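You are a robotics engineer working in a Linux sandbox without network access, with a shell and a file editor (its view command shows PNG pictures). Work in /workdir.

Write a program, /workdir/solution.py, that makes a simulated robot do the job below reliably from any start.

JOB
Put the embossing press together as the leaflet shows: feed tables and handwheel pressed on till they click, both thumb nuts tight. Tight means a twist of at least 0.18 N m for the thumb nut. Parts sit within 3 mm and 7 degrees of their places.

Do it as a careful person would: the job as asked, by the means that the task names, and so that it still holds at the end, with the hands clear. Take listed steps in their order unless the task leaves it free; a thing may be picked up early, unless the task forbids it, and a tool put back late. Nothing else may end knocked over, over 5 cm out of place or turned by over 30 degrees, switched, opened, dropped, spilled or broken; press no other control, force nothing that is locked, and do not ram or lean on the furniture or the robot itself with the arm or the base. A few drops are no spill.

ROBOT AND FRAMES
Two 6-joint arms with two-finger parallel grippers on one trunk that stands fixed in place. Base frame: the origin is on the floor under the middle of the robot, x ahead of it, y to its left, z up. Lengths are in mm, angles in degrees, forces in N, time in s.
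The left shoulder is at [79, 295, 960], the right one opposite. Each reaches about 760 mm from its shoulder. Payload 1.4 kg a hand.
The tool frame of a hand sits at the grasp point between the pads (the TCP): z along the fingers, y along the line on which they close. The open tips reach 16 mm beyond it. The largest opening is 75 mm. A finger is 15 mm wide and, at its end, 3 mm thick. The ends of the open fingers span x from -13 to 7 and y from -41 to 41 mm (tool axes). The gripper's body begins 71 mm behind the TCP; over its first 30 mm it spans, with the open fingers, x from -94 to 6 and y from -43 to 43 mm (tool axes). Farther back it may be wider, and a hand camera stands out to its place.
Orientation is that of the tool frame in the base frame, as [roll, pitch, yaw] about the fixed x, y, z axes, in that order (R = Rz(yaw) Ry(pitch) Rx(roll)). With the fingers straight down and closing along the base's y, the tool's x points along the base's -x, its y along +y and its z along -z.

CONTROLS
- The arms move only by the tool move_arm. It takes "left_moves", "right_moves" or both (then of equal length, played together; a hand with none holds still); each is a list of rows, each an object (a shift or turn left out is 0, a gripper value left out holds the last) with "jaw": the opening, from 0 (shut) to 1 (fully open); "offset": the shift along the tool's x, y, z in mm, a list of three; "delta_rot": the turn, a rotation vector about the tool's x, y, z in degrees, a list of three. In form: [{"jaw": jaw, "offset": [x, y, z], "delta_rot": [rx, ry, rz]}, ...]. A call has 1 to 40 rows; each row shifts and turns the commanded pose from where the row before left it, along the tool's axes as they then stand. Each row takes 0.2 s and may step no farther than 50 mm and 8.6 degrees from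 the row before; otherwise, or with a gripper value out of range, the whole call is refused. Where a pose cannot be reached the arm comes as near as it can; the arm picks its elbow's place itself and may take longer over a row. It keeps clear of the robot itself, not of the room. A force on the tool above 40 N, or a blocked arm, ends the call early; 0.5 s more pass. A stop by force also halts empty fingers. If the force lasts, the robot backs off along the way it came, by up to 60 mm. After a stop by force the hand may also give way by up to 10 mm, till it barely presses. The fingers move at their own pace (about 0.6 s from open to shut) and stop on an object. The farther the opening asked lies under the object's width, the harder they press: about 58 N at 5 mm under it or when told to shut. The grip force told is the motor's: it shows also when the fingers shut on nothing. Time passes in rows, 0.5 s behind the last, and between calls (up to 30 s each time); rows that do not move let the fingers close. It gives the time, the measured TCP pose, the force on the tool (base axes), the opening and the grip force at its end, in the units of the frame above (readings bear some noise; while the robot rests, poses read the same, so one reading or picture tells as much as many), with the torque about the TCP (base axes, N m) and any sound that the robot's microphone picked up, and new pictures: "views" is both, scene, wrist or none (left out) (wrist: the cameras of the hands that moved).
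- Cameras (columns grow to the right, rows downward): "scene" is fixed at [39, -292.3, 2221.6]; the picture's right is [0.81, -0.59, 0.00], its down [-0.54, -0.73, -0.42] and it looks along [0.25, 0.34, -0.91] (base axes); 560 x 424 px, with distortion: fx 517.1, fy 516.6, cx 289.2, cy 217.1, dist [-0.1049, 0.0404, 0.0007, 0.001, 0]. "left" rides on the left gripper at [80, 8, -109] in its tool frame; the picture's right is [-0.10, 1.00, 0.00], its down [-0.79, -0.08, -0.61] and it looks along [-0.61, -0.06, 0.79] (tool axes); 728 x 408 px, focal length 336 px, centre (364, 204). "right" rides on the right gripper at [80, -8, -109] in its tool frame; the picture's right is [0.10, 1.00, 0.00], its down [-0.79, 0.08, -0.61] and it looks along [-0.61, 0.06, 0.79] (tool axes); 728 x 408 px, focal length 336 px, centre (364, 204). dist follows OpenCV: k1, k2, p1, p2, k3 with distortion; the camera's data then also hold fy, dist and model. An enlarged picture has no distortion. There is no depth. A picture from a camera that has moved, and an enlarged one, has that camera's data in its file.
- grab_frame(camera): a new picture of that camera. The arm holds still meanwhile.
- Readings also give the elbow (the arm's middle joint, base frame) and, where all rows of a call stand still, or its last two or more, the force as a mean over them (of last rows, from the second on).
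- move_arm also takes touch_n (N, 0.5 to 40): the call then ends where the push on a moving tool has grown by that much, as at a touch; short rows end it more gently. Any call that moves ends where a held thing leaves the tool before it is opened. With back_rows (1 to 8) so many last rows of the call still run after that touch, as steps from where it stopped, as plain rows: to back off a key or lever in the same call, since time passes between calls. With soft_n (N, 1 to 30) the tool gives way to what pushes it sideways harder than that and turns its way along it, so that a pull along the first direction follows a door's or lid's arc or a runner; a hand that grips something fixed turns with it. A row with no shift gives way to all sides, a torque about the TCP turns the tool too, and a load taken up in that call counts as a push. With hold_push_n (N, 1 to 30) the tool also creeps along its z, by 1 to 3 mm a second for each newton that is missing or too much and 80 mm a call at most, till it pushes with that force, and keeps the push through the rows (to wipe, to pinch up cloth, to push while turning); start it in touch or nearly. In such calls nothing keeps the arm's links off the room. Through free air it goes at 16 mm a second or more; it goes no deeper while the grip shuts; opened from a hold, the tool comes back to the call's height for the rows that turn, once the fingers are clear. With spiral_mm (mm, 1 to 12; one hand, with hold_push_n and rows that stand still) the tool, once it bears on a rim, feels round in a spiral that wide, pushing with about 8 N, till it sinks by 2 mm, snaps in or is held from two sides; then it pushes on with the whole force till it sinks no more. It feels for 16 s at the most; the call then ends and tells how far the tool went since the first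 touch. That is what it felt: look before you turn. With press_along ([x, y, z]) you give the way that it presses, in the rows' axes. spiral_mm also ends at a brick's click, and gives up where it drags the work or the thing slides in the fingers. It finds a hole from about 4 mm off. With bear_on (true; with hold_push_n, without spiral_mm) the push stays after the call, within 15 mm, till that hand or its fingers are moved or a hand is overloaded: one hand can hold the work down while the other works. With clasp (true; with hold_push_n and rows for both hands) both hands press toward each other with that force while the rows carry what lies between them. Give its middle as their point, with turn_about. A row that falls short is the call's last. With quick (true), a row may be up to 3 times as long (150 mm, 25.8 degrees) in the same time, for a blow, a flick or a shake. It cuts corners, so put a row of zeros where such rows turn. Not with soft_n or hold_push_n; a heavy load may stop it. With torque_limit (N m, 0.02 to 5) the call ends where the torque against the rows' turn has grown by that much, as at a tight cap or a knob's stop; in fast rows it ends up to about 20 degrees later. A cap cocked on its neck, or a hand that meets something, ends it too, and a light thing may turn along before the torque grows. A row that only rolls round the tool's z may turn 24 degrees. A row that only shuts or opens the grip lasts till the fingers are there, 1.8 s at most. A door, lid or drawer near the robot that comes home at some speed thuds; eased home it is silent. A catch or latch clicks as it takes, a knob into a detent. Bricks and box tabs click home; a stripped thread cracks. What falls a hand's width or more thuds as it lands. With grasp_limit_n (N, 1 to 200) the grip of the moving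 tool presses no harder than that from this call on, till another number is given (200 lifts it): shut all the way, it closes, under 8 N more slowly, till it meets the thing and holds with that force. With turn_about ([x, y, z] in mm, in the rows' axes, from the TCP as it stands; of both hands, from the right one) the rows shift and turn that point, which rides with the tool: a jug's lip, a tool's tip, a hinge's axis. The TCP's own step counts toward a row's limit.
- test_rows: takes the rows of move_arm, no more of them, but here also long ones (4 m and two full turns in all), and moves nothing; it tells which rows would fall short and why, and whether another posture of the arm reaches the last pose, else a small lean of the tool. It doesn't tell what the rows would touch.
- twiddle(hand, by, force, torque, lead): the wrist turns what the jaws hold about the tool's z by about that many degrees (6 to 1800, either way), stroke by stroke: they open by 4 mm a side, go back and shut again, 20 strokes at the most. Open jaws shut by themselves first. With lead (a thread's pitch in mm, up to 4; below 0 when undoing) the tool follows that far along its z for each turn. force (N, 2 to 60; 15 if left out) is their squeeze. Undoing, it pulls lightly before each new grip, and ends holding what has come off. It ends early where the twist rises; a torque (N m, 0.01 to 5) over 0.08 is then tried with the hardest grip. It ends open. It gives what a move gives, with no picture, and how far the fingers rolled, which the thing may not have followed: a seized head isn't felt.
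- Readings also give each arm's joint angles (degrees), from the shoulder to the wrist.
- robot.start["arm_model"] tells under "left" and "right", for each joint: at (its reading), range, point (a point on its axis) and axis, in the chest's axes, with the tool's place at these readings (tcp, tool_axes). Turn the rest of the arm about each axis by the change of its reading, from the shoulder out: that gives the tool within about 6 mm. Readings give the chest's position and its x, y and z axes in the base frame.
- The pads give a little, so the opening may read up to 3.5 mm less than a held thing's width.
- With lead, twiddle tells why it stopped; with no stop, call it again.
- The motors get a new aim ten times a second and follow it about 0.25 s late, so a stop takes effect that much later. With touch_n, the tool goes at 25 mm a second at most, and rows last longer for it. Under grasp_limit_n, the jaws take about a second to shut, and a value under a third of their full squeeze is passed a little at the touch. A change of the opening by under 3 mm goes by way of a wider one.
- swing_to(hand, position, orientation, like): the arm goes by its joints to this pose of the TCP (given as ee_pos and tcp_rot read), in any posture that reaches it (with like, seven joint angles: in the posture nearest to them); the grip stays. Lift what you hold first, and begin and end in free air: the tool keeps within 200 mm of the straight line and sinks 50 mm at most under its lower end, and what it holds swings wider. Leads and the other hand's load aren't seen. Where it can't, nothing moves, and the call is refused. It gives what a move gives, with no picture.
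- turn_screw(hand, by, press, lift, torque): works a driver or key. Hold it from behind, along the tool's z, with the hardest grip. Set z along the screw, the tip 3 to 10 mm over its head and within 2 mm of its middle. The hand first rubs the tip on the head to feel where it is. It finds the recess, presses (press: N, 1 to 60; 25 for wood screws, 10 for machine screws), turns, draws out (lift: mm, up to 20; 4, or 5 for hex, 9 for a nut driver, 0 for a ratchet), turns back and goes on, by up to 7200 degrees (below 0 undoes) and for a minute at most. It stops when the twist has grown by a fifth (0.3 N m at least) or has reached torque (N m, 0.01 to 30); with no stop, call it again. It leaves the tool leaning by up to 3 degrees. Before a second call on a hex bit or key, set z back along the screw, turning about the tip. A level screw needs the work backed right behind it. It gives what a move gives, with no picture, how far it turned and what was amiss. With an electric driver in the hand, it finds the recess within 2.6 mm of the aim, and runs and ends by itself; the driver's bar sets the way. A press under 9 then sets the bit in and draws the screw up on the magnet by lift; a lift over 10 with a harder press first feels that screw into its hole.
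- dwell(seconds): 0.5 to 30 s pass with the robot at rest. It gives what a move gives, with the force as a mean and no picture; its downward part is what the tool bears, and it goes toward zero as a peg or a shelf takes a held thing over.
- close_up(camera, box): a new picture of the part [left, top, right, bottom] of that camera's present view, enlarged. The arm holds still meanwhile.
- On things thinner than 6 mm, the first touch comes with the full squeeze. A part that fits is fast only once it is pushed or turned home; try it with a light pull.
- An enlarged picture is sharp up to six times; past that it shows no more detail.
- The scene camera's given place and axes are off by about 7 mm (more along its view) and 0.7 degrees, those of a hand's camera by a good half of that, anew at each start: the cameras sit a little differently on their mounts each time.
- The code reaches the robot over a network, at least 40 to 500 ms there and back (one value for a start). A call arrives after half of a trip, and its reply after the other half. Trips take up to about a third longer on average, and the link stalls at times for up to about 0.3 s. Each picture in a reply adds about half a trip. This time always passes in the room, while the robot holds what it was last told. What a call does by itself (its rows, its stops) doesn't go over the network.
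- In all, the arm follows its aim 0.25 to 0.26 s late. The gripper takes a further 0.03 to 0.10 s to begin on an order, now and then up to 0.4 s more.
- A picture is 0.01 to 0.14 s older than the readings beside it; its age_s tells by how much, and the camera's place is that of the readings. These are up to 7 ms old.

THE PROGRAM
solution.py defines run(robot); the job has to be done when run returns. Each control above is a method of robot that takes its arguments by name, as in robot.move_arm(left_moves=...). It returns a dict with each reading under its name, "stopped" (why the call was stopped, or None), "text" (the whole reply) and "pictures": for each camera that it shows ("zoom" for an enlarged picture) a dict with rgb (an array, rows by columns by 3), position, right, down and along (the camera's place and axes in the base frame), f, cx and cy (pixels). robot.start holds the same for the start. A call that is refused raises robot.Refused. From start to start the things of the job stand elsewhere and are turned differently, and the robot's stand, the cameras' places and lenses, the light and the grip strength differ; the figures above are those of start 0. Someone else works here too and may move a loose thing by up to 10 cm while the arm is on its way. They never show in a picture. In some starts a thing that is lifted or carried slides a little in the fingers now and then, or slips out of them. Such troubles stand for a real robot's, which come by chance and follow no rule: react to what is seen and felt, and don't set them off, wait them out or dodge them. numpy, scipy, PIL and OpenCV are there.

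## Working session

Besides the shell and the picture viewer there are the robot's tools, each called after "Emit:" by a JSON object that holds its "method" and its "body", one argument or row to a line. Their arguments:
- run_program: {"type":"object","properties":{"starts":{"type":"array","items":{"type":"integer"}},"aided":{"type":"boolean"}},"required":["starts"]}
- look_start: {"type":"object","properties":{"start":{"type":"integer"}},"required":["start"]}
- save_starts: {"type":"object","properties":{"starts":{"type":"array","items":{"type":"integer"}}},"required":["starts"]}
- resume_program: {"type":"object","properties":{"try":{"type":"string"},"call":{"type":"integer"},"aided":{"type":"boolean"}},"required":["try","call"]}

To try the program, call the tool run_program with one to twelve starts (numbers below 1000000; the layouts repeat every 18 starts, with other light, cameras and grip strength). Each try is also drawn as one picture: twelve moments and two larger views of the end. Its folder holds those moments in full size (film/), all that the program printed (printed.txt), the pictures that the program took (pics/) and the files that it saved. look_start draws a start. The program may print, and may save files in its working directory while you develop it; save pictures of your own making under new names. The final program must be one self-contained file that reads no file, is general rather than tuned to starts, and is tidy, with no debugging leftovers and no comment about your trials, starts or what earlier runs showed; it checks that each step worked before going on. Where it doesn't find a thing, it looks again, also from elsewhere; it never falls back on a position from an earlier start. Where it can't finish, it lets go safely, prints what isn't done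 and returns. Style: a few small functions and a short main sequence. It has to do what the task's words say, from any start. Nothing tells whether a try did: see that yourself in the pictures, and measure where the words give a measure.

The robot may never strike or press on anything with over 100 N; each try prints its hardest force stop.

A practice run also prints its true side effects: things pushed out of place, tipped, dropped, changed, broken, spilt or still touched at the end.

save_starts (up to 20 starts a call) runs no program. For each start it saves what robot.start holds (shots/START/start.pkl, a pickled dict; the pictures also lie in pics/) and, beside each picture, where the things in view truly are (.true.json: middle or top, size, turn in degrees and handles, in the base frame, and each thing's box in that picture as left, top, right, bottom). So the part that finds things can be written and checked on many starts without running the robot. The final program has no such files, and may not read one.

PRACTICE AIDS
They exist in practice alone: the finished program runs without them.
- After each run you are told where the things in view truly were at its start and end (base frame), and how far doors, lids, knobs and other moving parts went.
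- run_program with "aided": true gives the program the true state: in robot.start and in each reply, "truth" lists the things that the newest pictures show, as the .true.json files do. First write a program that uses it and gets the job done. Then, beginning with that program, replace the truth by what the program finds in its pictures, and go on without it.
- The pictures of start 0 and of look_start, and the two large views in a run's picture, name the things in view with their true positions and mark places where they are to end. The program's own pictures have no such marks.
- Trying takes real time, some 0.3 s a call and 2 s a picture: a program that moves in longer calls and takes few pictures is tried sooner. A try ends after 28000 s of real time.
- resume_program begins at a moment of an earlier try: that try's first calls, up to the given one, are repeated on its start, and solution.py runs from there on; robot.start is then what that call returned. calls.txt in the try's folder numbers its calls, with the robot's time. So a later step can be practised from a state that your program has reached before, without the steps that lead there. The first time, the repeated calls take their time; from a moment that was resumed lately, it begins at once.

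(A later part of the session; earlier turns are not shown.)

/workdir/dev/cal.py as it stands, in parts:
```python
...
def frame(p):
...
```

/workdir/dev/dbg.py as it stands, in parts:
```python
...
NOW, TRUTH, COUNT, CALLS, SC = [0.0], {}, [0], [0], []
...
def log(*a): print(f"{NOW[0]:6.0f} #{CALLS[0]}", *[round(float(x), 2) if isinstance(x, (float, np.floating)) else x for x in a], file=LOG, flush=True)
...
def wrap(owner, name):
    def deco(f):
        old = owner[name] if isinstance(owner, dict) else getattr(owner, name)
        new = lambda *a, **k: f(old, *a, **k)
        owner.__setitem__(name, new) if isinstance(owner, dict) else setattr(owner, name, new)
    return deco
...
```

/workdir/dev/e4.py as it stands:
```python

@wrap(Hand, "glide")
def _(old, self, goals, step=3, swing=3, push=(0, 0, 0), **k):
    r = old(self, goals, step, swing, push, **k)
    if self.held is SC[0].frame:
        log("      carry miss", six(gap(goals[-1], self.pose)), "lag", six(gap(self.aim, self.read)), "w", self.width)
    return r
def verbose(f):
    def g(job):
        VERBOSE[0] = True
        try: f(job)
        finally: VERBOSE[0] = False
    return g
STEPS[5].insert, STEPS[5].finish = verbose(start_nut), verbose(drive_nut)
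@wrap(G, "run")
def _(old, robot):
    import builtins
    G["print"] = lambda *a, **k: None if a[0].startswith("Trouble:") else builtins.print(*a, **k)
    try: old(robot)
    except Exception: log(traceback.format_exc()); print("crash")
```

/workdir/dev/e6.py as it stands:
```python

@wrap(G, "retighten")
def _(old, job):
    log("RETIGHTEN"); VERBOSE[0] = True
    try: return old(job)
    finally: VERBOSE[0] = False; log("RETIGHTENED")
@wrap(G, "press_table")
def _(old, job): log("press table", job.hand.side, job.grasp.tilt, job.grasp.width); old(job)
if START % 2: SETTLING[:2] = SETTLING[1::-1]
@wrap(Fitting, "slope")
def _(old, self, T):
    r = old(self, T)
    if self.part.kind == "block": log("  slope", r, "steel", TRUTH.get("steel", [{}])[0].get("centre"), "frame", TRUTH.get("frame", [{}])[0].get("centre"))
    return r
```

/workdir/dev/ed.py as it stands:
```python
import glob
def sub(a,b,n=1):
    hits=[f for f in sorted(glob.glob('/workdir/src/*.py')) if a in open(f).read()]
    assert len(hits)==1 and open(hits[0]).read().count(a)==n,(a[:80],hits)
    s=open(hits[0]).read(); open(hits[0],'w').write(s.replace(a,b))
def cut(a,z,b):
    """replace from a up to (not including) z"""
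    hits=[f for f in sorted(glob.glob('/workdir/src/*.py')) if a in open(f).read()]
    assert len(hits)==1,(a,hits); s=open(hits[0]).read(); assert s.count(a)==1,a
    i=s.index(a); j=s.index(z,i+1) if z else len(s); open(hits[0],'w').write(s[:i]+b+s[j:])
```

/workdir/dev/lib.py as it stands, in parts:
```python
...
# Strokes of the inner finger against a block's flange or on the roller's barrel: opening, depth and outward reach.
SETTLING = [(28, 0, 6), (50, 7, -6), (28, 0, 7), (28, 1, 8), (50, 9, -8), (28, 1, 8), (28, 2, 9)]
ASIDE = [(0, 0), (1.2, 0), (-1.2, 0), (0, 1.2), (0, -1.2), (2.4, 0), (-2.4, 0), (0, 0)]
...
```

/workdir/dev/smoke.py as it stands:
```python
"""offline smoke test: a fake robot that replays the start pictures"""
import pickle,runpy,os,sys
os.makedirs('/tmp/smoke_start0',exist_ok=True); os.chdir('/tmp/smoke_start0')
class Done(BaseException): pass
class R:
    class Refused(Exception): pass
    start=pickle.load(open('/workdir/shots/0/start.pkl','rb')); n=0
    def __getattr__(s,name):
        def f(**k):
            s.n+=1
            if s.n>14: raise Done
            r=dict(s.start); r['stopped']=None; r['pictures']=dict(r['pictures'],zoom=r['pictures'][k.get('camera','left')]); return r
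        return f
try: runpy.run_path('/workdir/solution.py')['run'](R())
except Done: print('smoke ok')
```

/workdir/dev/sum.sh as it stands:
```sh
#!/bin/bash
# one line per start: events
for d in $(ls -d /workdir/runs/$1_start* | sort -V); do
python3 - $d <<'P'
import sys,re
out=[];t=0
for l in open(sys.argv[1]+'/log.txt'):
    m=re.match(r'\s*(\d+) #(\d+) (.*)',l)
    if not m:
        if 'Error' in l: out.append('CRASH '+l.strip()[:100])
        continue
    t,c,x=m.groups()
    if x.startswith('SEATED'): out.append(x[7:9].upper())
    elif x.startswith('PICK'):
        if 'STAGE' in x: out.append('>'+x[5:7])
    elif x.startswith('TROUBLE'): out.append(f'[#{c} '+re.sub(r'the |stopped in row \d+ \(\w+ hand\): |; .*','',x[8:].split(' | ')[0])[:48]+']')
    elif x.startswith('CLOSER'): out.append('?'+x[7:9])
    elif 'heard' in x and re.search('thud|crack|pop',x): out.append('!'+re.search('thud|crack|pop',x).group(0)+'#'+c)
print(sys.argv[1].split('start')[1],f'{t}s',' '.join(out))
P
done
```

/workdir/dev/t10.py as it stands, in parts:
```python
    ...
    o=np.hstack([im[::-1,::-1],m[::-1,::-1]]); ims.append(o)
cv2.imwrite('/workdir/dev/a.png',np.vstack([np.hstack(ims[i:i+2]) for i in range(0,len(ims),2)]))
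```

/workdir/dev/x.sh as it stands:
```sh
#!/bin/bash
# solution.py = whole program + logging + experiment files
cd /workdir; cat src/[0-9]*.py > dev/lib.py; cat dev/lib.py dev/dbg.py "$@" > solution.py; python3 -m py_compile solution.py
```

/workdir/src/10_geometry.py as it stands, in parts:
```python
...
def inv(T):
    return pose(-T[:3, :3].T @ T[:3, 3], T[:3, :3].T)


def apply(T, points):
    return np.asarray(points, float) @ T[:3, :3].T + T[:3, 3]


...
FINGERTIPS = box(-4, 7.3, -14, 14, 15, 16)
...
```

View /tmp/a.png

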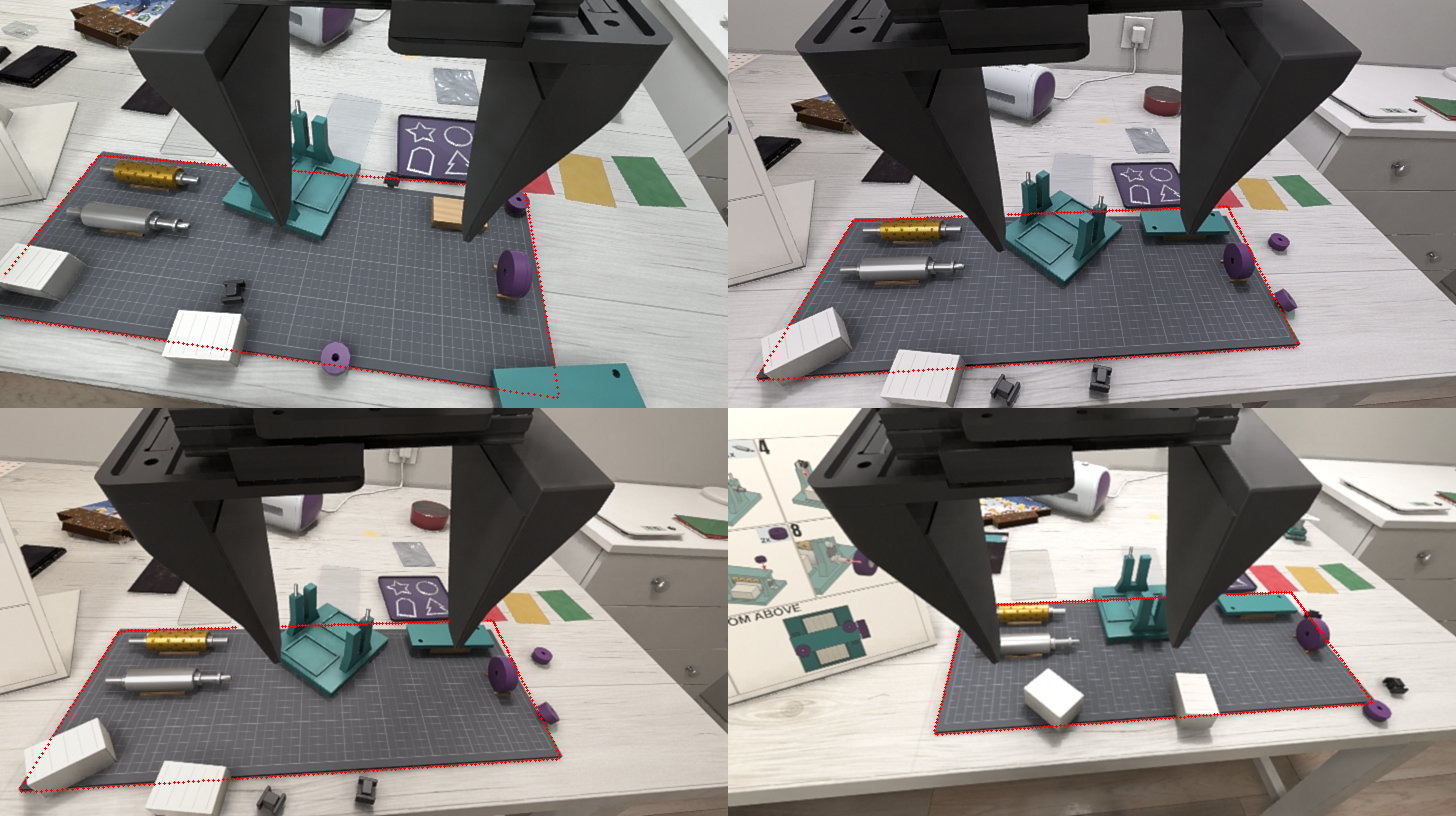

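```bash
cd /workdir; grep -h "sight block" runs/024_start*/log.txt | cut -c1-150 | head -80; grep -n "sight block" runs/024_start265/log.txt | cut -c1-170
```

```text
   806 #496   sight block 0.79 138 in seat axes [-0.3  0.1 -0.3  0.3  0.1 -0.4] relerr[ 2.5  1.5 -0.7] o208_s_block
   806 #497   sight block 0.9 79 in seat axes [-0.1  0.2 -0.1 -0.2 -0.1  0.3] relerr[ 2.6  1.5 -0.4] o210_s_block
   857 #526   sight block 0.88 120 in seat axes [-0.  -0.1  2.4 -0.5 -7.4  0.2] relerr[2.9 1.  0.3] o218_s_block
   868 #532   sight block 0.94 79 in seat axes [-0.5 -0.   0.3 -0.5 -0.2  0.1] relerr[2.4 1.1 0.1] o220_s_block
   868 #533   sight block 0.95 79 in seat axes [-0.6 -0.   0.3 -0.5 -0.2  0.1] relerr[2.4 1.1 0.1] o222_s_block
   398 #242   sight block 0.84 110 in seat axes [ 0.4  0.4 -0.6  0.   0.  -0.9] relerr[ 0.6  0.4 -2.2] o076_s_block
   398 #243   sight block 0.85 119 in seat axes [ 0.4  0.3 -0.4  0.  -0.2 -0.9] relerr[ 0.6  0.3 -2. ] o078_s_block
   503 #299   sight block 0.8 116 in seat axes [ 0.1 -0.1  2.4 -0.3 -8.   0.2] relerr[ 0.6 -0.4 -1.1] o090_s_block
   513 #305   sight block 0.9 77 in seat axes [-0.7  0.1  0.  -0.3 -0.  -0.1] relerr[ 0.8 -0.5 -1.5] o092_s_block
   513 #306   sight block 0.89 77 in seat axes [-0.7  0.1  0.1 -0.2 -0.1 -0.1] relerr[ 0.8 -0.5 -1.5] o094_s_block
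   497 #261   sight block 0.77 165 in seat axes [ 0.6 -0.8  1.2  0.3 -0.2 -0. ] relerr[ 0.9 -1.3 -0.2] o096_s_block
   497 #262   sight block 0.72 147 in seat axes [ 0.5 -0.1 -0.2  0.2  0.2  0.2] relerr[ 0.8 -0.6 -1.6] o098_s_block
   556 #293   sight block 0.78 117 in seat axes [-0.1 -0.3  2.3 -0.3 -7.3  0.1] relerr[ 0.8 -0.7 -2.1] o106_s_block
   573 #303   sight block 0.89 79 in seat axes [-0.7  0.4 -0.1  0.1 -0.  -0.1] relerr[-0.  -1.  -1.5] o108_s_block
   573 #304   sight block 0.9 79 in seat axes [-0.7  0.4 -0.   0.   0.  -0.1] relerr[-0.1 -1.  -1.4] o110_s_block
   337 #219   sight block 0.87 107 in seat axes [-0.9 -0.1 -0.5 -0.  -0.3 -0.2] relerr[-0.  -0.5 -1.8] o066_s_block
   337 #220   sight block 0.86 107 in seat axes [-0.9 -0.1 -0.5  0.1 -0.3 -0.1] relerr[-0.  -0.5 -1.9] o068_s_block
   384 #249   sight block 0.74 134 in seat axes [ 0.   0.1 -0.6  0.   0.2 -0.4] relerr[-0.5  1.1 -2.2] o075_s_block
   384 #250   sight block 0.76 136 in seat axes [ 0.  -0.9  0.7  0.3  0.4 -0.4] relerr[-0.5  0.2 -0.9] o077_s_block
   424 #233   sight block 0.86 80 in seat axes [-0.1 -1.   0.8  0.2  0.3 -0.6] relerr[ 0.8 -0.5 -0.5] o077_s_block
   424 #234   sight block 0.86 80 in seat axes [-0.1 -0.5  0.   0.2  0.3 -0.5] relerr[ 0.7  0.1 -1.3] o079_s_block
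   471 #261   sight block 0.79 116 in seat axes [ 0.  -0.4  2.1  0.1 -8.   0.3] relerr[ 1.1 -0.6 -1.4] o086_s_block
   488 #271   sight block 0.78 110 in seat axes [ 0.1 -0.3  2.  -0.  -8.3  0.2] relerr[ 1.1 -0.7 -1.3] o088_s_block
   499 #277   sight block 0.78 114 in seat axes [-0.1 -0.1  2.2 -0.1 -7.5  0.2] relerr[ 1.1 -0.4 -2.1] o090_s_block
   510 #283   sight block 0.9 79 in seat axes [-0.7 -0.2 -0.2  0.1 -0.1 -0. ] relerr[ 0.4 -0.6 -1.6] o092_s_block
   510 #284   sight block 0.9 79 in seat axes [-0.7 -0.2 -0.3  0.  -0.1  0. ] relerr[ 0.5 -0.6 -1.7] o094_s_block
   424 #291   sight block 0.79 157 in seat axes [ 0.2 -0.5  0.8  0.2  0.4 -0.8] relerr[-0.4 -1.4 -0.5] o103_s_block
   424 #292   sight block 0.79 152 in seat axes [ 0.2 -0.3  0.4  0.3  0.3 -1.1] relerr[-0.4 -1.2 -0.9] o105_s_block
   469 #321   sight block 0.79 159 in seat axes [-0.8 -0.1 -0.8 -0.   0.  -0.3] relerr[ 0.3 -0.9 -1.9] o112_s_block
   469 #322   sight block 0.79 157 in seat axes [-0.8 -0.2 -0.7  0.1  0.2 -0.5] relerr[ 0.2 -1.  -1.8] o114_s_block
   455 #317   sight block 0.8 158 in seat axes [ 0.   0.5 -0.5 -0.  -7.4  0.6] relerr[-0.5  0.8 -4. ] o135_s_block
   469 #327   sight block 0.82 157 in seat axes [-0.5 -0.4 -0.6  0.1 -0.   0.3] relerr[-0.  -0.3 -2.1] o137_s_block
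   469 #328   sight block 0.82 163 in seat axes [-0.5 -0.4 -0.8  0.2 -0.1 -0.1] relerr[-0.1 -0.3 -2.2] o139_s_block
   524 #365   sight block 0.8 161 in seat axes [ 0.1 -0.4  0.8  0.3  0.3 -0.3] relerr[-0.4 -0.2 -0.8] o148_s_block
   524 #366   sight block 0.8 163 in seat axes [ 0.1 -0.2  0.6  0.2  0.4 -0.3] relerr[-0.5 -0.  -1. ] o150_s_block
   500 #297   sight block 0.7 151 in seat axes [ 0.6 -1.1  2.6  0.  -0.4  0.5] relerr[-0.4 -1.4  1.1] o084_s_block
   500 #298   sight block 0.72 151 in seat axes [ 0.6 -1.1  2.8  0.1 -0.3  0.5] relerr[-0.5 -1.3  1.4] o086_s_block
   550 #327   sight block 0.8 153 in seat axes [-0.1  1.1  0.8 -0.1 -7.9  0.4] relerr[ 0.2  0.5 -3.8] o093_s_block
   566 #337   sight block 0.83 139 in seat axes [-0.1  1.1  0.6 -0.1 -7.4  0.6] relerr[ 0.2  0.4 -4. ] o095_s_block
   576 #343   sight block 0.66 151 in seat axes [ 0.1 -0.5  2.1  0.  -7.7 -0. ] relerr[ 0.3 -1.2  0.5] o097_s_block
   585 #348   sight block 0.72 114 in seat axes [ 0.7  0.   0.1 -0.1  0.  -0.4] relerr[ 1.5  0.2 -1.5] o099_s_block
   585 #349   sight block 0.66 117 in seat axes [ 0.  -0.6  2.1 -0.  -7.8  0.3] relerr[ 0.9 -0.4  0.5] o101_s_block
   592 #353   sight block 0.71 148 in seat axes [-1.3  0.5  1.2 -0.7  0.2  0.4] relerr[-1.   0.6 -0.4] o103_s_block
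   389 #248   sight block 0.73 78 in seat axes [ 0.4 -0.2 -0.5  0.2  0.2 -0.2] relerr[ 1.   0.2 -1.9] o087_s_block
   389 #249   sight block 0.75 100 in seat axes [ 0.4 -0.1 -0.6  0.2 -0.2  0.1] relerr[ 1.   0.3 -2.1] o089_s_block
   481 #299   sight block 0.68 153 in seat axes [-0.   0.1 -0.6 -0.1 -7.  -0. ] relerr[ 1.1  1.  -1.9] o099_s_block
   491 #305   sight block 0.72 149 in seat axes [-0.1  0.2 -0.4  0.1 -7.1 -0.8] relerr[ 1.   1.3 -1.7] o101_s_block
   500 #310   sight block 0.84 78 in seat axes [-0.5  0.3 -0.8  0.2 -0.  -0.2] relerr[ 0.6  1.3 -2.2] o103_s_block
   500 #311   sight block 0.86 78 in seat axes [-0.6  0.4 -1.   0.   0.2 -0.2] relerr[ 0.5  1.3 -2.4] o105_s_block
   373 #234   sight block 0.88 131 in seat axes [ 0.6  0.4 -0.1  0.   0.1  0.3] relerr[-0.  -0.6 -1.5] o086_s_block
   373 #235   sight block 0.89 131 in seat axes [ 0.6  0.4 -0.1  0.  -0.   0.3] relerr[-0.  -0.6 -1.6] o088_s_block
   454 #279   sight block 0.78 116 in seat axes [-0.   0.5  1.7 -0.  -7.6  0.1] relerr[ 0.6  0.  -2.6] o097_s_block
   469 #289   sight block 0.77 100 in seat axes [ 0.   0.6  1.2 -0.1 -8.1  0.4] relerr[-0.5  0.3 -2.2] o099_s_block
   480 #295   sight block 0.9 79 in seat axes [-0.7  0.3 -0.1 -0.1  0.1 -0.2] relerr[-0.1 -0.1 -1.6] o101_s_block
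   480 #296   sight block 0.9 79 in seat axes [-0.7  0.4 -0.2 -0.   0.1 -0.2] relerr[-0.1 -0.  -1.7] o103_s_block
   420 #251   sight block 0.79 136 in seat axes [ 0.8 -0.7  0.7  0.2  0.4 -0.2] relerr[ 0.9 -0.4 -0.7] o096_s_block
   420 #252   sight block 0.8 136 in seat axes [ 0.8 -0.2  0.3  0.   0.3 -0.3] relerr[ 0.9  0.1 -1.1] o098_s_block
   512 #302   sight block 0.82 129 in seat axes [ 0.1  0.1  2.  -0.  -8.   0.4] relerr[ 0.9  0.8 -1.1] o108_s_block
   529 #312   sight block 0.76 158 in seat axes [-0.6 -0.1 -0.5  0.1 -0.  -0.1] relerr[ 0.2  0.5 -1.6] o110_s_block
   529 #313   sight block 0.76 160 in seat axes [ 0.7 -0.4 -0.1  0.1 -0.3 -0.1] relerr[ 1.4  0.2 -1.3] o112_s_block
   416 #276   sight block 0.81 116 in seat axes [ 0.  -0.3  2.6 -0.2 -7.8  0.2] relerr[-0.1  0.3 -0.7] o081_s_block
   427 #282   sight block 0.82 117 in seat axes [ 0.  -0.5  2.3  0.2 -7.9  0.1] relerr[-0.3  0.2 -1.1] o083_s_block
   437 #288   sight block 0.87 77 in seat axes [-0.7  0.5 -1.1 -0.3 -0.4  0.6] relerr[-1.1  1.2 -2.6] o085_s_block
   437 #289   sight block 0.87 77 in seat axes [-0.7  0.4 -1.1 -0.4 -0.4  0.5] relerr[-1.1  1.1 -2.6] o087_s_block
   493 #324   sight block 0.76 155 in seat axes [ 0.2 -0.9  1.3 -0.2  0.1  0.2] relerr[-0.7 -0.6 -0.2] o096_s_block
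   493 #325   sight block 0.79 167 in seat axes [ 0.3  0.4 -0.6 -0.2  0.2  0.3] relerr[-0.6  0.6 -2.1] o098_s_block
248:   500 #297   sight block 0.7 151 in seat axes [ 0.6 -1.1  2.6  0.  -0.4  0.5] relerr[-0.4 -1.4  1.1] o084_s_block
251:   500 #298   sight block 0.72 151 in seat axes [ 0.6 -1.1  2.8  0.1 -0.3  0.5] relerr[-0.5 -1.3  1.4] o086_s_block
271:   550 #327   sight block 0.8 153 in seat axes [-0.1  1.1  0.8 -0.1 -7.9  0.4] relerr[ 0.2  0.5 -3.8] o093_s_block
275:   566 #337   sight block 0.83 139 in seat axes [-0.1  1.1  0.6 -0.1 -7.4  0.6] relerr[ 0.2  0.4 -4. ] o095_s_block
279:   576 #343   sight block 0.66 151 in seat axes [ 0.1 -0.5  2.1  0.  -7.7 -0. ] relerr[ 0.3 -1.2  0.5] o097_s_block
283:   585 #348   sight block 0.72 114 in seat axes [ 0.7  0.   0.1 -0.1  0.  -0.4] relerr[ 1.5  0.2 -1.5] o099_s_block
286:   585 #349   sight block 0.66 117 in seat axes [ 0.  -0.6  2.1 -0.  -7.8  0.3] relerr[ 0.9 -0.4  0.5] o101_s_block
289:   592 #353   sight block 0.71 148 in seat axes [-1.3  0.5  1.2 -0.7  0.2  0.4] relerr[-1.   0.6 -0.4] o103_s_block
```

```bash
cd /workdir; cat > /tmp/e.py <<'E'
import sys; sys.path.insert(0,'/workdir/dev')
from ed import *
sub('SETTLING = [(28, 0, 6), (50, 7, -6), (28, 0, 7), (28, 1, 8),','SETTLING = [(28, 0, 6), (28, 0, 7), (50, 7, -6), (28, 1, 8),')
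E
python3 /tmp/e.py; sed -i 1d dev/e6.py; cat >> dev/e6.py <<'E'
@wrap(Scene, "survey")
def _(old, self):
    try: return old(self)
    finally: log("survey discord", self.discord)
@wrap(G, "let_go")
def _(old, hand, opening, borne=True):
    if not borne: log("  tips", apply(inv(SC[0].frame.T) @ hand.pose, FINGERTIPS)[:, 2].min())
    old(hand, opening, borne)
E
bash dev/x.sh dev/e4.py dev/e6.py; python3 dev/smoke.py; cd dev; timeout 250 python3 dry.py 3 0.003 2>&1 | tail -5
```

```text
smoke ok
Trouble: the right arm: the part has slipped out.
nut> fra> tab tab fra> ste blo blo> blo bra   (slip) ['descend', 'glide', 'follow']
Trouble: the left arm: the part has slipped out.
bri nut nut whe The press is put together.
447 [True, True]
```

Emit:
{"method": "run_program", "body": {
  "starts": [270,273,274,275,277,278,280,281,284,285,286,287],
  "aided": true
}}

```text
start 270: the program ran to its end; ended at 1259 s after 725 calls; force stops 0; side effects: none; picture: runs/025_start270/film.png
truly, at the start (base frame, mm): press frame middle [480.0, 100.0, 814.0], turned -90.0 degrees; steel roller middle [451.0, 282.0, 780.0], turned 180.0 degrees; brass roller middle [516.0, 290.0, 780.0], turned 180.0 degrees; bearing block middle [398.0, -209.0, 769.0], turned 89.0 degrees; bearing block middle [546.0, 13.0, 775.0], turned 162.0 degrees; bridge bar middle [520.0, -95.0, 778.0], turned -90.0 degrees; feed table middle [315.0, 322.0, 779.0], turned 96.0 degrees; thumb nut middle [402.0, -53.0, 774.0], turned -73.0 degrees; feed table middle [375.0, 133.0, 781.0], turned -96.0 degrees; thumb nut middle [517.0, -195.0, 770.0], turned -1.0 degrees; handwheel middle [441.0, -145.0, 790.0], turned 180.0 degrees; grey kit board middle [445.0, 100.0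, 765.0], turned -90.0 degrees; press leaflet middle [480.0, 640.0, 893.0], turned -68.0 degrees; cutting plate middle [645.0, 281.0, 761.0], turned -85.0 degrees; card blank middle [630.0, -370.0, 760.0], turned -83.0 degrees; card blank middle [620.0, -280.0, 760.0], turned -93.0 degrees
truly, at the end (base frame, mm): press frame middle [378.0, 52.0, 814.0], turned -75.0 degrees; steel roller middle [380.0, 45.0, 798.0], turned -165.0 degrees; brass roller middle [377.0, 52.0, 826.0], turned -165.0 degrees; bearing block middle [364.0, 100.0, 812.0], turned 105.0 degrees; bridge bar middle [377.0, 51.0, 843.0], turned -75.0 degrees; feed table middle [413.0, 61.0, 796.0], turned 105.0 degrees; thumb nut middle [404.0, 7.0, 861.0], turned 51.0 degrees; feed table middle [342.0, 42.0, 796.0], turned -76.0 degrees; thumb nut middle [352.0, 96.0, 861.0], turned 176.0 degrees; handwheel middle [397.0, -20.0, 798.0], turned -165.0 degrees; press leaflet middle [480.0, 640.0, 893.0], turned -68.0 degrees; grey kit board middle [445.0, 99.0, 765.0], turned -90.0 degrees
truly, parts that move: calendar door turns from 0 (shut) to 115 (open) degrees: -0 at the start, -0 to -0 on the way, -0 at the end
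The press is put together.

start 273: the program ran to its end; ended at 3553 s after 2149 calls; force stops 0; side effects: none; picture: runs/025_start273/film.png
truly, at the start (base frame, mm): press frame middle [573.0, -43.0, 813.0], turned 3.0 degrees; steel roller middle [501.0, 132.0, 780.0], turned 180.0 degrees; brass roller middle [566.0, 140.0, 780.0], turned 180.0 degrees; bearing block middle [405.0, -380.0, 769.0], turned 170.0 degrees; bearing block middle [552.0, -349.0, 770.0], turned -113.0 degrees; bridge bar middle [570.0, -245.0, 778.0], turned -90.0 degrees; feed table middle [408.0, 102.0, 781.0], turned 43.0 degrees; thumb nut middle [369.0, -318.0, 768.0], turned -130.0 degrees; feed table middle [395.0, -69.0, 781.0], turned 174.0 degrees; thumb nut middle [601.0, -150.0, 774.0], turned 162.0 degrees; handwheel middle [491.0, -295.0, 790.0], turned 180.0 degrees; press leaflet middle [530.0, 490.0, 893.0], turned -68.0 degrees
truly, at the end (base frame, mm): press frame middle [422.0, -108.0, 814.0], turned -75.0 degrees; steel roller middle [425.0, -115.0, 798.0], turned -165.0 degrees; brass roller middle [565.0, 140.0, 780.0], turned 180.0 degrees; bearing block middle [435.0, -156.0, 812.0], turned -74.0 degrees; bearing block middle [410.0, -59.0, 814.0], turned -75.0 degrees; bridge bar middle [570.0, -245.0, 778.0], turned -90.0 degrees; feed table middle [387.0, -117.0, 796.0], turned 105.0 degrees; thumb nut middle [369.0, -318.0, 768.0], turned -130.0 degrees; feed table middle [458.0, -98.0, 796.0], turned -75.0 degrees; thumb nut middle [432.0, 18.0, 774.0], turned -145.0 degrees; handwheel middle [491.0, -295.0, 790.0], turned 180.0 degrees; press leaflet middle [530.0, 490.0, 893.0], turned -68.0 degrees; rest block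 middle [570.0, -245.0, 773.0], turned -90.0 degrees
Not done: bearing blocks, brass roller, bridge bar, thumb nuts, handwheel.

start 274: the program ran to its end; ended at 1536 s after 729 calls; force stops 0; side effects: none; picture: runs/025_start274/film.png
truly, at the start (base frame, mm): press frame middle [445.0, -24.0, 814.0], turned -177.0 degrees; steel roller middle [401.0, 132.0, 780.0], turned 180.0 degrees; brass roller middle [466.0, 140.0, 780.0], turned 180.0 degrees; bearing block middle [262.0, -205.0, 769.0], turned -72.0 degrees; bearing block middle [306.0, -392.0, 769.0], turned 157.0 degrees; bridge bar middle [470.0, -245.0, 778.0], turned -90.0 degrees; feed table middle [295.0, 158.0, 781.0], turned 92.0 degrees; thumb nut middle [401.0, -414.0, 768.0], turned -96.0 degrees; feed table middle [273.0, -75.0, 780.0], turned -51.0 degrees; thumb nut middle [266.0, -269.0, 768.0], turned -98.0 degrees; handwheel middle [391.0, -295.0, 790.0], turned 180.0 degrees; press leaflet middle [430.0, 490.0, 893.0], turned -68.0 degrees; grey kit board middle [395.0, -50.0, 765.0], turned -90.0 degrees; rest block middle [470.0, -245.0, 773.0], turned -90.0 degrees; tag die middle [562.0, -199.0, 764.0], turned -98.0 degrees; tree die middle [567.0, -253.0, 764.0], turned -84.0 degrees
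truly, at the end (base frame, mm): press frame middle [418.0, -35.0, 814.0], turned -76.0 degrees; steel roller middle [419.0, -42.0, 798.0], turned 14.0 degrees; brass roller middle [418.0, -34.0, 827.0], turned -166.0 degrees; bearing block middle [405.0, 14.0, 812.0], turned 104.0 degrees; bridge bar middle [419.0, -36.0, 843.0], turned -76.0 degrees; feed table middle [382.0, -44.0, 796.0], turned -76.0 degrees; thumb nut middle [443.0, -80.0, 861.0], turned -6.0 degrees; feed table middle [454.0, -26.0, 796.0], turned -76.0 degrees; thumb nut middle [393.0, 10.0, 861.0], turned -9.0 degrees; handwheel middle [436.0, -107.0, 798.0], turned -166.0 degrees; press leaflet middle [430.0, 490.0, 893.0], turned -68.0 degrees; rest block middle [470.0, -245.0, 773.0], turned -90.0 degrees; card blank middle [570.0, -430.0, 760.0], turned -93.0 degrees; card blank middle [575.0, -345.0, 760.0], turned -86.0 degrees; card blank middle [580.0, -520.0, 760.0], turned -83.0 degrees; tree die middle [567.0, -253.0, 764.0], turned -84.0 degrees
The press is put together.

start 275: the program ran to its end; ended at 2085 s after 1045 calls; force stops 0; side effects: none; picture: runs/025_start275/film.png
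truly, at the start (base frame, mm): press frame middle [407.0, 69.0, 814.0], turned 80.0 degrees; steel roller middle [401.0, 232.0, 780.0], turned 180.0 degrees; brass roller middle [466.0, 240.0, 780.0], turned 180.0 degrees; bearing block middle [269.0, -161.0, 769.0], turned -74.0 degrees; bearing block middle [412.0, -37.0, 775.0], turned -171.0 degrees; bridge bar middle [470.0, -145.0, 778.0], turned -90.0 degrees; feed table middle [298.0, 307.0, 781.0], turned -39.0 degrees; thumb nut middle [262.0, -37.0, 768.0], turned -3.0 degrees; feed table middle [275.0, 156.0, 780.0], turned -163.0 degrees; thumb nut middle [350.0, -86.0, 774.0], turned 19.0 degrees; handwheel middle [391.0, -195.0, 790.0], turned 180.0 degrees; grey kit board middle [395.0, 50.0, 765.0], turned -90.0 degrees; card blank middle [580.0, -420.0, 760.0], turned -83.0 degrees; card blank middle [570.0, -330.0, 760.0], turned -93.0 degrees; cutting plate middle [595.0, 231.0, 761.0], turned -85.0 degrees; press leaflet middle [430.0, 590.0, 893.0], turned -68.0 degrees
truly, at the end (base frame, mm): press frame middle [335.0, 50.0, 814.0], turned 134.0 degrees; steel roller middle [330.0, 56.0, 798.0], turned 44.0 degrees; brass roller middle [335.0, 51.0, 827.0], turned -136.0 degrees; bearing block middle [371.0, 14.0, 812.0], turned -46.0 degrees; bearing block middle [301.0, 86.0, 812.0], turned -46.0 degrees; bridge bar middle [336.0, 50.0, 843.0], turned 134.0 degrees; feed table middle [362.0, 76.0, 796.0], turned -46.0 degrees; thumb nut middle [380.0, 24.0, 861.0], turned 54.0 degrees; feed table middle [309.0, 24.0, 796.0], turned -46.0 degrees; thumb nut middle [291.0, 76.0, 861.0], turned 139.0 degrees; handwheel middle [283.0, 104.0, 798.0], turned 44.0 degrees; press leaflet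 middle [430.0, 590.0, 893.0], turned -68.0 degrees; card blank middle [580.0, -420.0, 760.0], turned -83.0 degrees; card blank middle [570.0, -330.0, 760.0], turned -93.0 degrees
The press is put together.

start 277: the program ran to its end; ended at 1328 s after 662 calls; force stops 0; side effects: none; picture: runs/025_start277/film.png
truly, at the start (base frame, mm): press frame middle [562.0, 147.0, 812.0], turned -95.0 degrees; steel roller middle [451.0, 282.0, 780.0], turned 180.0 degrees; brass roller middle [516.0, 290.0, 780.0], turned -180.0 degrees; bearing block middle [392.0, 102.0, 775.0], turned 63.0 degrees; bearing block middle [541.0, -194.0, 770.0], turned 14.0 degrees; bridge bar middle [520.0, -95.0, 778.0], turned -90.0 degrees; feed table middle [324.0, 123.0, 780.0], turned 34.0 degrees; thumb nut middle [326.0, -163.0, 769.0], turned 162.0 degrees; feed table middle [345.0, 246.0, 781.0], turned -129.0 degrees; thumb nut middle [451.0, 176.0, 774.0], turned 86.0 degrees; handwheel middle [441.0, -145.0, 790.0], turned 180.0 degrees; grey kit board middle [445.0, 100.0, 765.0], turned -90.0 degrees; card blank middle [630.0, -370.0, 760.0], turned -83.0 degrees; cutting plate middle [645.0, 281.0, 761.0], turned -85.0 degrees; card blank middle [620.0, -280.0, 760.0], turned -93.0 degrees
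truly, at the end (base frame, mm): press frame middle [377.0, -1.0, 814.0], turned 135.0 degrees; steel roller middle [370.0, 5.0, 798.0], turned 45.0 degrees; brass roller middle [377.0, 0.0, 826.0], turned 45.0 degrees; bearing block middle [341.0, 35.0, 812.0], turned 135.0 degrees; bridge bar middle [377.0, -1.0, 843.0], turned -45.0 degrees; feed table middle [351.0, -27.0, 796.0], turned -45.0 degrees; thumb nut middle [422.0, -26.0, 861.0], turned -93.0 degrees; feed table middle [403.0, 25.0, 796.0], turned -45.0 degrees; thumb nut middle [332.0, 25.0, 861.0], turned 83.0 degrees; handwheel middle [323.0, 52.0, 798.0], turned 45.0 degrees; press leaflet middle [480.0, 640.0, 893.0], turned -68.0 degrees; grey kit board middle [445.0, 100.0, 765.0], turned -90.0 degrees
The press is put together.

start 278: the program ran to its end; ended at 2110 s after 1556 calls; force stops 0; side effects: none; picture: runs/025_start278/film.png
truly, at the start (base frame, mm): press frame middle [449.0, 24.0, 814.0], turned -18.0 degrees; steel roller middle [401.0, 232.0, 780.0], turned 180.0 degrees; brass roller middle [466.0, 240.0, 780.0], turned 180.0 degrees; bearing block middle [259.0, -26.0, 769.0], turned 88.0 degrees; bearing block middle [272.0, -148.0, 770.0], turned 67.0 degrees; bridge bar middle [435.0, -291.0, 770.0], turned -161.0 degrees; feed table middle [294.0, 320.0, 781.0], turned 3.0 degrees; thumb nut middle [345.0, -104.0, 774.0], turned 109.0 degrees; feed table middle [274.0, 75.0, 780.0], turned 26.0 degrees; thumb nut middle [317.0, -234.0, 774.0], turned 58.0 degrees; handwheel middle [391.0, -195.0, 790.0], turned 180.0 degrees; grey kit board middle [395.0, 50.0, 765.0], turned -90.0 degrees; rest block middle [470.0, -145.0, 773.0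], turned -90.0 degrees; tag die middle [562.0, -99.0, 764.0], turned -98.0 degrees; tree die middle [567.0, -153.0, 764.0], turned -84.0 degrees; cutting plate middle [595.0, 231.0, 761.0], turned -85.0 degrees
truly, at the end (base frame, mm): press frame middle [391.0, 10.0, 814.0], turned -45.0 degrees; steel roller middle [396.0, 4.0, 798.0], turned 45.0 degrees; brass roller middle [466.0, 240.0, 780.0], turned 180.0 degrees; bearing block middle [355.0, 45.0, 812.0], turned 135.0 degrees; bearing block middle [507.0, -188.0, 773.0], turned -47.0 degrees; bridge bar middle [435.0, -291.0, 770.0], turned -161.0 degrees; feed table middle [417.0, 36.0, 796.0], turned -45.0 degrees; thumb nut middle [345.0, -104.0, 774.0], turned 109.0 degrees; feed table middle [364.0, -17.0, 796.0], turned 135.0 degrees; thumb nut middle [317.0, -234.0, 774.0], turned 58.0 degrees; handwheel middle [391.0, -195.0, 790.0], turned 180.0 degrees; press leaflet middle [430.0, 590.0, 893.0], turned -68.0 degrees; card blank middle [580.0, -420.0, 760.0], turned -83.0 degrees; card blank middle [570.0, -330.0, 760.0], turned -93.0 degrees; rest block middle [474.0, -147.0, 773.0], turned -90.0 degrees; card blank middle [575.0, -245.0, 760.0], turned -86.0 degrees
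Not done: bearing blocks, brass roller, bridge bar, thumb nuts, handwheel.

start 280: the program ran to its end; ended at 1203 s after 611 calls; force stops 0; side effects: none; picture: runs/025_start280/film.png
truly, at the start (base frame, mm): press frame middle [514.0, 89.0, 814.0], turned 47.0 degrees; steel roller middle [451.0, 282.0, 780.0], turned 180.0 degrees; brass roller middle [516.0, 290.0, 780.0], turned 180.0 degrees; bearing block middle [307.0, 150.0, 769.0], turned 62.0 degrees; bearing block middle [311.0, 56.0, 769.0], turned 165.0 degrees; bridge bar middle [520.0, -95.0, 778.0], turned -90.0 degrees; feed table middle [357.0, 343.0, 781.0], turned -57.0 degrees; thumb nut middle [389.0, -192.0, 771.0], turned 68.0 degrees; feed table middle [318.0, 224.0, 779.0], turned -99.0 degrees; thumb nut middle [490.0, -241.0, 768.0], turned -78.0 degrees; handwheel middle [441.0, -145.0, 790.0], turned 180.0 degrees; grey kit board middle [445.0, 100.0, 765.0], turned -90.0 degrees; rest block middle [520.0, -95.0, 773.0], turned -90.0 degrees; press leaflet middle [480.0, 640.0, 893.0], turned -68.0 degrees; tag die middle [612.0, -49.0, 764.0], turned -98.0 degrees; tree die middle [617.0, -103.0, 764.0], turned -84.0 degrees
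truly, at the end (base frame, mm): press frame middle [396.0, -6.0, 814.0], turned 136.0 degrees; steel roller middle [391.0, -1.0, 798.0], turned -134.0 degrees; brass roller middle [395.0, -7.0, 826.0], turned 46.0 degrees; bearing block middle [360.0, 28.0, 812.0], turned 136.0 degrees; bearing block middle [432.0, -42.0, 812.0], turned 136.0 degrees; bridge bar middle [396.0, -7.0, 843.0], turned -44.0 degrees; feed table middle [370.0, -33.0, 796.0], turned 136.0 degrees; thumb nut middle [441.0, -31.0, 861.0], turned -124.0 degrees; feed table middle [421.0, 20.0, 796.0], turned -44.0 degrees; thumb nut middle [350.0, 19.0, 861.0], turned -8.0 degrees; handwheel middle [343.0, 46.0, 798.0], turned 46.0 degrees; press leaflet middle [480.0, 640.0, 893.0], turned -68.0 degrees
The press is put together.

start 281: the program ran to its end; ended at 1303 s after 685 calls; force stops 0; side effects: none; picture: runs/025_start281/film.png
truly, at the start (base frame, mm): press frame middle [389.0, 58.0, 814.0], turned -90.0 degrees; steel roller middle [451.0, 232.0, 780.0], turned 180.0 degrees; brass roller middle [516.0, 240.0, 780.0], turned -180.0 degrees; bearing block middle [542.0, 135.0, 775.0], turned 3.0 degrees; bearing block middle [343.0, -177.0, 775.0], turned 61.0 degrees; bridge bar middle [402.0, -321.0, 770.0], turned 146.0 degrees; feed table middle [377.0, 285.0, 781.0], turned -93.0 degrees; thumb nut middle [387.0, -103.0, 774.0], turned -32.0 degrees; feed table middle [324.0, 186.0, 780.0], turned 43.0 degrees; thumb nut middle [519.0, 61.0, 774.0], turned 18.0 degrees; handwheel middle [441.0, -195.0, 790.0], turned 180.0 degrees; press leaflet middle [480.0, 590.0, 893.0], turned -68.0 degrees; grey kit board middle [445.0, 50.0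, 765.0], turned -90.0 degrees; rest block middle [520.0, -145.0, 773.0], turned -90.0 degrees; tag die middle [612.0, -99.0, 764.0], turned -98.0 degrees; tree die middle [617.0, -153.0, 764.0], turned -84.0 degrees
truly, at the end (base frame, mm): press frame middle [371.0, 19.0, 814.0], turned -61.0 degrees; steel roller middle [375.0, 13.0, 798.0], turned -151.0 degrees; brass roller middle [371.0, 20.0, 827.0], turned -151.0 degrees; bearing block middle [347.0, 63.0, 812.0], turned -61.0 degrees; bridge bar middle [372.0, 19.0, 843.0], turned -61.0 degrees; feed table middle [404.0, 37.0, 796.0], turned -61.0 degrees; thumb nut middle [335.0, 57.0, 861.0], turned 69.0 degrees; feed table middle [339.0, 1.0, 796.0], turned -61.0 degrees; thumb nut middle [407.0, -18.0, 861.0], turned 67.0 degrees; handwheel middle [408.0, -45.0, 798.0], turned -151.0 degrees; press leaflet middle [480.0, 590.0, 893.0], turned -68.0 degrees
The press is put together.

start 284: the program ran to its end; ended at 1476 s after 745 calls; force stops 0; side effects: none; picture: runs/025_start284/film.png
truly, at the start (base frame, mm): press frame middle [437.0, -38.0, 813.0], turned 166.0 degrees; steel roller middle [351.0, 132.0, 780.0], turned 180.0 degrees; brass roller middle [416.0, 140.0, 780.0], turned 180.0 degrees; bearing block middle [463.0, -160.0, 772.0], turned -8.0 degrees; bearing block middle [286.0, -11.0, 775.0], turned 13.0 degrees; bridge bar middle [237.0, -335.0, 770.0], turned 100.0 degrees; feed table middle [277.0, 185.0, 781.0], turned -93.0 degrees; thumb nut middle [448.0, -319.0, 774.0], turned -51.0 degrees; feed table middle [238.0, -6.0, 781.0], turned 94.0 degrees; thumb nut middle [238.0, -124.0, 774.0], turned -107.0 degrees; handwheel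 middle [341.0, -295.0, 790.0], turned 180.0 degrees; grey kit board middle [345.0, -50.0, 765.0], turned -90.0 degrees; rest block middle [420.0, -245.0, 773.0], turned -90.0 degrees; cutting plate middle [545.0, 131.0, 761.0], turned -85.0 degrees; tag die middle [512.0, -199.0, 764.0], turned -98.0 degrees; tree die middle [517.0, -253.0, 764.0], turned -84.0 degrees
truly, at the end (base frame, mm): press frame middle [413.0, -31.0, 814.0], turned -77.0 degrees; steel roller middle [415.0, -38.0, 798.0], turned -167.0 degrees; brass roller middle [412.0, -30.0, 827.0], turned -167.0 degrees; bearing block middle [401.0, 18.0, 812.0], turned 103.0 degrees; bearing block middle [424.0, -80.0, 812.0], turned -77.0 degrees; bridge bar middle [413.0, -31.0, 843.0], turned -77.0 degrees; feed table middle [377.0, -40.0, 796.0], turned -77.0 degrees; thumb nut middle [388.0, 14.0, 861.0], turned 54.0 degrees; feed table middle [449.0, -23.0, 796.0], turned 103.0 degrees; thumb nut middle [437.0, -77.0, 861.0], turned -9.0 degrees; handwheel middle [430.0, -103.0, 798.0], turned -167.0 degrees; press leaflet middle [380.0, 492.0, 893.0], turned -68.0 degrees; rest block middle [420.0, -245.0, 773.0], turned -90.0 degrees; card blank middle [520.0, -430.0, 760.0], turned -93.0 degrees; card blank middle [525.0, -345.0, 760.0], turned -86.0 degrees; card blank middle [530.0, -520.0, 760.0], turned -83.0 degrees
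The press is put together.

start 285: the program ran to its end; ended at 1615 s after 852 calls; force stops 0; side effects: none; picture: runs/025_start285/film.png
truly, at the start (base frame, mm): press frame middle [528.0, -113.0, 813.0], turned 175.0 degrees; steel roller middle [451.0, 82.0, 780.0], turned 180.0 degrees; brass roller middle [516.0, 90.0, 780.0], turned 180.0 degrees; bearing block middle [399.0, -396.0, 772.0], turned 65.0 degrees; bearing block middle [358.0, -158.0, 775.0], turned -71.0 degrees; bridge bar middle [520.0, -295.0, 778.0], turned -90.0 degrees; feed table middle [327.0, 113.0, 780.0], turned -175.0 degrees; thumb nut middle [328.0, -280.0, 771.0], turned -138.0 degrees; feed table middle [353.0, -60.0, 781.0], turned 141.0 degrees; thumb nut middle [373.0, -339.0, 774.0], turned -96.0 degrees; handwheel middle [441.0, -345.0, 790.0], turned 180.0 degrees; grey kit board middle [445.0, -100.0, 765.0], turned -90.0 degrees; rest block middle [520.0, -295.0, 773.0], turned -90.0 degrees
truly, at the end (base frame, mm): press frame middle [461.0, -117.0, 814.0], turned -59.0 degrees; steel roller middle [464.0, -123.0, 798.0], turned -149.0 degrees; brass roller middle [461.0, -116.0, 827.0], turned 31.0 degrees; bearing block middle [486.0, -159.0, 812.0], turned -59.0 degrees; bearing block middle [435.0, -73.0, 812.0], turned -59.0 degrees; bridge bar middle [461.0, -117.0, 843.0], turned -60.0 degrees; feed table middle [429.0, -136.0, 796.0], turned 121.0 degrees; thumb nut middle [498.0, -153.0, 861.0], turned -75.0 degrees; feed table middle [493.0, -98.0, 796.0], turned 120.0 degrees; thumb nut middle [424.0, -81.0, 861.0], turned -22.0 degrees; handwheel middle [498.0, -181.0, 798.0], turned -149.0 degrees; press leaflet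 middle [480.0, 440.0, 893.0], turned -68.0 degrees; rest block middle [518.0, -295.0, 773.0], turned -90.0 degrees; card blank middle [620.0, -480.0, 760.0], turned -93.0 degrees
The press is put together.

start 286: the program ran to its end; ended at 1433 s after 827 calls; force stops 0; side effects: none; picture: runs/025_start286/film.png
truly, at the start (base frame, mm): press frame middle [505.0, 60.0, 814.0], turned -52.0 degrees; steel roller middle [551.0, 232.0, 780.0], turned 180.0 degrees; brass roller middle [616.0, 240.0, 780.0], turned 180.0 degrees; bearing block middle [454.0, -179.0, 775.0], turned 173.0 degrees; bearing block middle [619.0, -38.0, 775.0], turned 6.0 degrees; bridge bar middle [620.0, -145.0, 778.0], turned -90.0 degrees; feed table middle [418.0, 291.0, 779.0], turned 83.0 degrees; thumb nut middle [510.0, -84.0, 774.0], turned -32.0 degrees; feed table middle [413.0, 206.0, 775.0], turned -89.0 degrees; thumb nut middle [564.0, -327.0, 768.0], turned -149.0 degrees; handwheel middle [541.0, -195.0, 790.0], turned 180.0 degrees; grey kit board middle [545.0, 50.0, 765.0], turned -90.0 degrees
truly, at the end (base frame, mm): press frame middle [476.0, 99.0, 814.0], turned -106.0 degrees; steel roller middle [475.0, 92.0, 798.0], turned 164.0 degrees; brass roller middle [476.0, 100.0, 827.0], turned 164.0 degrees; bearing block middle [490.0, 148.0, 812.0], turned 74.0 degrees; bearing block middle [462.0, 51.0, 812.0], turned 74.0 degrees; bridge bar middle [477.0, 100.0, 843.0], turned 74.0 degrees; feed table middle [512.0, 89.0, 796.0], turned 74.0 degrees; thumb nut middle [476.0, 47.0, 861.0], turned -70.0 degrees; feed table middle [441.0, 109.0, 796.0], turned -106.0 degrees; thumb nut middle [477.0, 151.0, 861.0],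 turned -65.0 degrees; handwheel middle [456.0, 27.0, 798.0], turned 164.0 degrees; press leaflet middle [580.0, 590.0, 893.0], turned -68.0 degrees
The press is put together.

start 287: the program ran to its end; ended at 1429 s after 777 calls; force stops 0; side effects: none; picture: runs/025_start287/film.png
truly, at the start (base frame, mm): press frame middle [430.0, -50.0, 814.0], turned -90.0 degrees; steel roller middle [401.0, 132.0, 780.0], turned 180.0 degrees; brass roller middle [466.0, 140.0, 780.0], turned -180.0 degrees; bearing block middle [494.0, -351.0, 770.0], turned -179.0 degrees; bearing block middle [488.0, 43.0, 775.0], turned -104.0 degrees; bridge bar middle [419.0, -414.0, 770.0], turned 92.0 degrees; feed table middle [311.0, 170.0, 781.0], turned 147.0 degrees; thumb nut middle [276.0, -209.0, 769.0], turned -131.0 degrees; feed table middle [303.0, 19.0, 781.0], turned 141.0 degrees; thumb nut middle [305.0, -369.0, 768.0], turned -156.0 degrees; handwheel middle [391.0, -295.0, 790.0], turned 180.0 degrees; grey kit board middle [395.0, -50.0, 765.0], turned -90.0 degrees; rest block middle [470.0, -245.0, 773.0], turned -90.0 degrees; tag die middle [562.0, -199.0, 764.0], turned -98.0 degrees; tree die middle [567.0, -253.0, 764.0], turned -84.0 degrees; cutting plate middle [595.0, 131.0, 761.0], turned -85.0 degrees
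truly, at the end (base frame, mm): press frame middle [393.0, -79.0, 814.0], turned -46.0 degrees; steel roller middle [398.0, -84.0, 798.0], turned -136.0 degrees; brass roller middle [392.0, -78.0, 827.0], turned -137.0 degrees; bearing block middle [358.0, -42.0, 812.0], turned -46.0 degrees; bearing block middle [427.0, -116.0, 812.0], turned -47.0 degrees; bridge bar middle [393.0, -80.0, 843.0], turned 134.0 degrees; feed table middle [366.0, -105.0, 796.0], turned 133.0 degrees; thumb nut middle [349.0, -52.0, 861.0], turned -34.0 degrees; feed table middle [420.0, -54.0, 796.0], turned 134.0 degrees; thumb nut middle [437.0, -106.0, 861.0], turned -102.0 degrees; handwheel middle [444.0, -133.0, 798.0], turned -136.0 degrees; press leaflet middle [430.0, 490.0, 893.0], turned -68.0 degrees; rest block middle [470.0, -245.0, 773.0], turned -90.0 degrees; card blank middle [570.0, -430.0, 760.0], turned -93.0 degrees; card blank middle [575.0, -345.0, 760.0], turned -86.0 degrees; card blank middle [580.0, -520.0, 760.0], turned -83.0 degrees
The press is put together.
```

```bash
cd /workdir; bash dev/sum.sh 025 | cut -c1-900; grep -h "discord\|tips" runs/025_start*/log.txt | tr '\n' ';'
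```

```text
270 1258s ?wh ?ta ?ta TA TA >fr ST BL BL BR [#378 bridge lies otherwise than it seemed] BR NU [#536 nut lies otherwise than it seemed] NU WH
273 3552s ?wh >nu >fr TA TA >fr ST BL >bl [#316 block does not sit right] [#321 no block can be reached] ?bl [#469 no block was found] ?bl ?bl ?bl ?bl [#615 no block was found] ?bl ?bl ?bl ?bl [#766 no block was found] ?bl ?bl [#918 no block was found] ?bl ?bl ?bl [#1063 no block was found] ?bl ?bl ?bl ?bl ?bl [#1223 no block was found] ?bl ?bl ?bl [#1381 no block was found] ?bl ?bl ?bl ?bl ?bl ?bl [#1536 no block was found] ?bl ?bl [#1686 no block was found] ?bl ?bl ?bl [#1836 no block was found] ?bl ?bl ?bl ?bl ?bl ?bl [#1991 no block was found] ?bl ?bl ?bl ?bl [#2146 no block was found]
274 1536s ?bl ?wh ?br >fr TA TA ST BL BL BR BR NU NU WH
275 2084s ?wh >fr TA >ta TA >fr ST BL [#304 block lies otherwise than it seemed] BL BR BR NU NU [#648 no wheel can be reached] ?wh ?wh [#695 no wheel can be reached] ?wh ?wh [#751 no wheel can be reached] ?wh [#778 no wheel can be reached] ?wh [#805 no wheel can be reached] ?wh ?wh [#857 no wheel can be reached] ?wh ?wh [#913 no wheel can be reached] ?wh [#965 no wheel can be reached] ?wh WH
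277 1328s ?wh >bl >fr TA TA ST BL BL BR BR [#356 nut is not where it was] NU NU WH
278 2110s [#24 press frame was not made out] ?br >fr TA TA ST BL >bl [#346 block is not where it was] ?bl ?bl ?bl [#507 no block was found] ?bl [#564 no block can be reached] ?bl [#618 no block can be reached] ?bl ?bl [#774 no block was found] ?bl [#846 no block can be reached] ?bl ?bl ?bl ?bl [#1010 no block was found] ?bl [#1082 no block can be reached] [#1091 no block can be reached] ?bl [#1145 no block can be reached] ?bl ?bl [#1301 no block was found] ?bl [#1358 no block can be reached] ?bl [#1393 no block can be reached] ?bl ?bl ?bl [#1553 no block was found]
280 1203s ?wh >fr TA TA ST BL BL BR BR NU NU WH
281 1303s ?wh >fr [#127 table lies otherwise than it seemed] [#138 table lies otherwise than it seemed] [#149 table is not where it was] TA TA >fr ST BL BL BR BR NU NU WH
284 1476s [#30 press frame was not made out] [#62 press frame was not made out] ?bl ?wh >fr TA TA ST BL >bl BL BR BR NU NU WH
285 1615s [#24 press frame was not made out] ?ta ?wh >fr TA TA ST [#302 block does not go in] BL >bl BL BR BR NU >nu NU WH
286 1433s ?bl ?wh >fr TA TA [#167 steel is not where it was] ST [#234 right hand is held up] BL >bl BL BR [#362 no bridge can be reached] [#372 no bridge can be reached] ?br >br BR >nu NU >nu NU WH
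287 1429s ?bl >fr TA TA ST BL [#351 block does not go in] BL BR BR NU [#581 nut lies otherwise than it seemed] NU WH
    36 #24 survey discord 3.15;   347 #262   tips 52.36;    42 #24 survey discord 2.33;   422 #235   tips 47.75;    51 #25 survey discord 1.45;   452 #235   tips 48.99;    42 #25 survey discord 1.2;   402 #222   tips 47.94;    40 #24 survey discord 2.16;   339 #198   tips 49.43;    37 #24 survey discord 4.13;    80 #51 survey discord 1.33;   399 #284   tips 48.81;    42 #24 survey discord 1.18;   281 #172   tips 47.63;    45 #25 survey discord 2.06;   411 #267   tips 47.89;    51 #30 survey discord 4.6;   107 #62 survey discord 2.17;   156 #88 survey discord 4.45;   524 #317   tips 48.64;    39 #24 survey discord 4.05;    89 #50 survey discord 4.5;   384 #228   tips 47.79;    33 #24 survey discord 1.66;   260 #201   tips 48.38;    40 #24 survey discord 1.13;   356 #241   tips 46.76;
```

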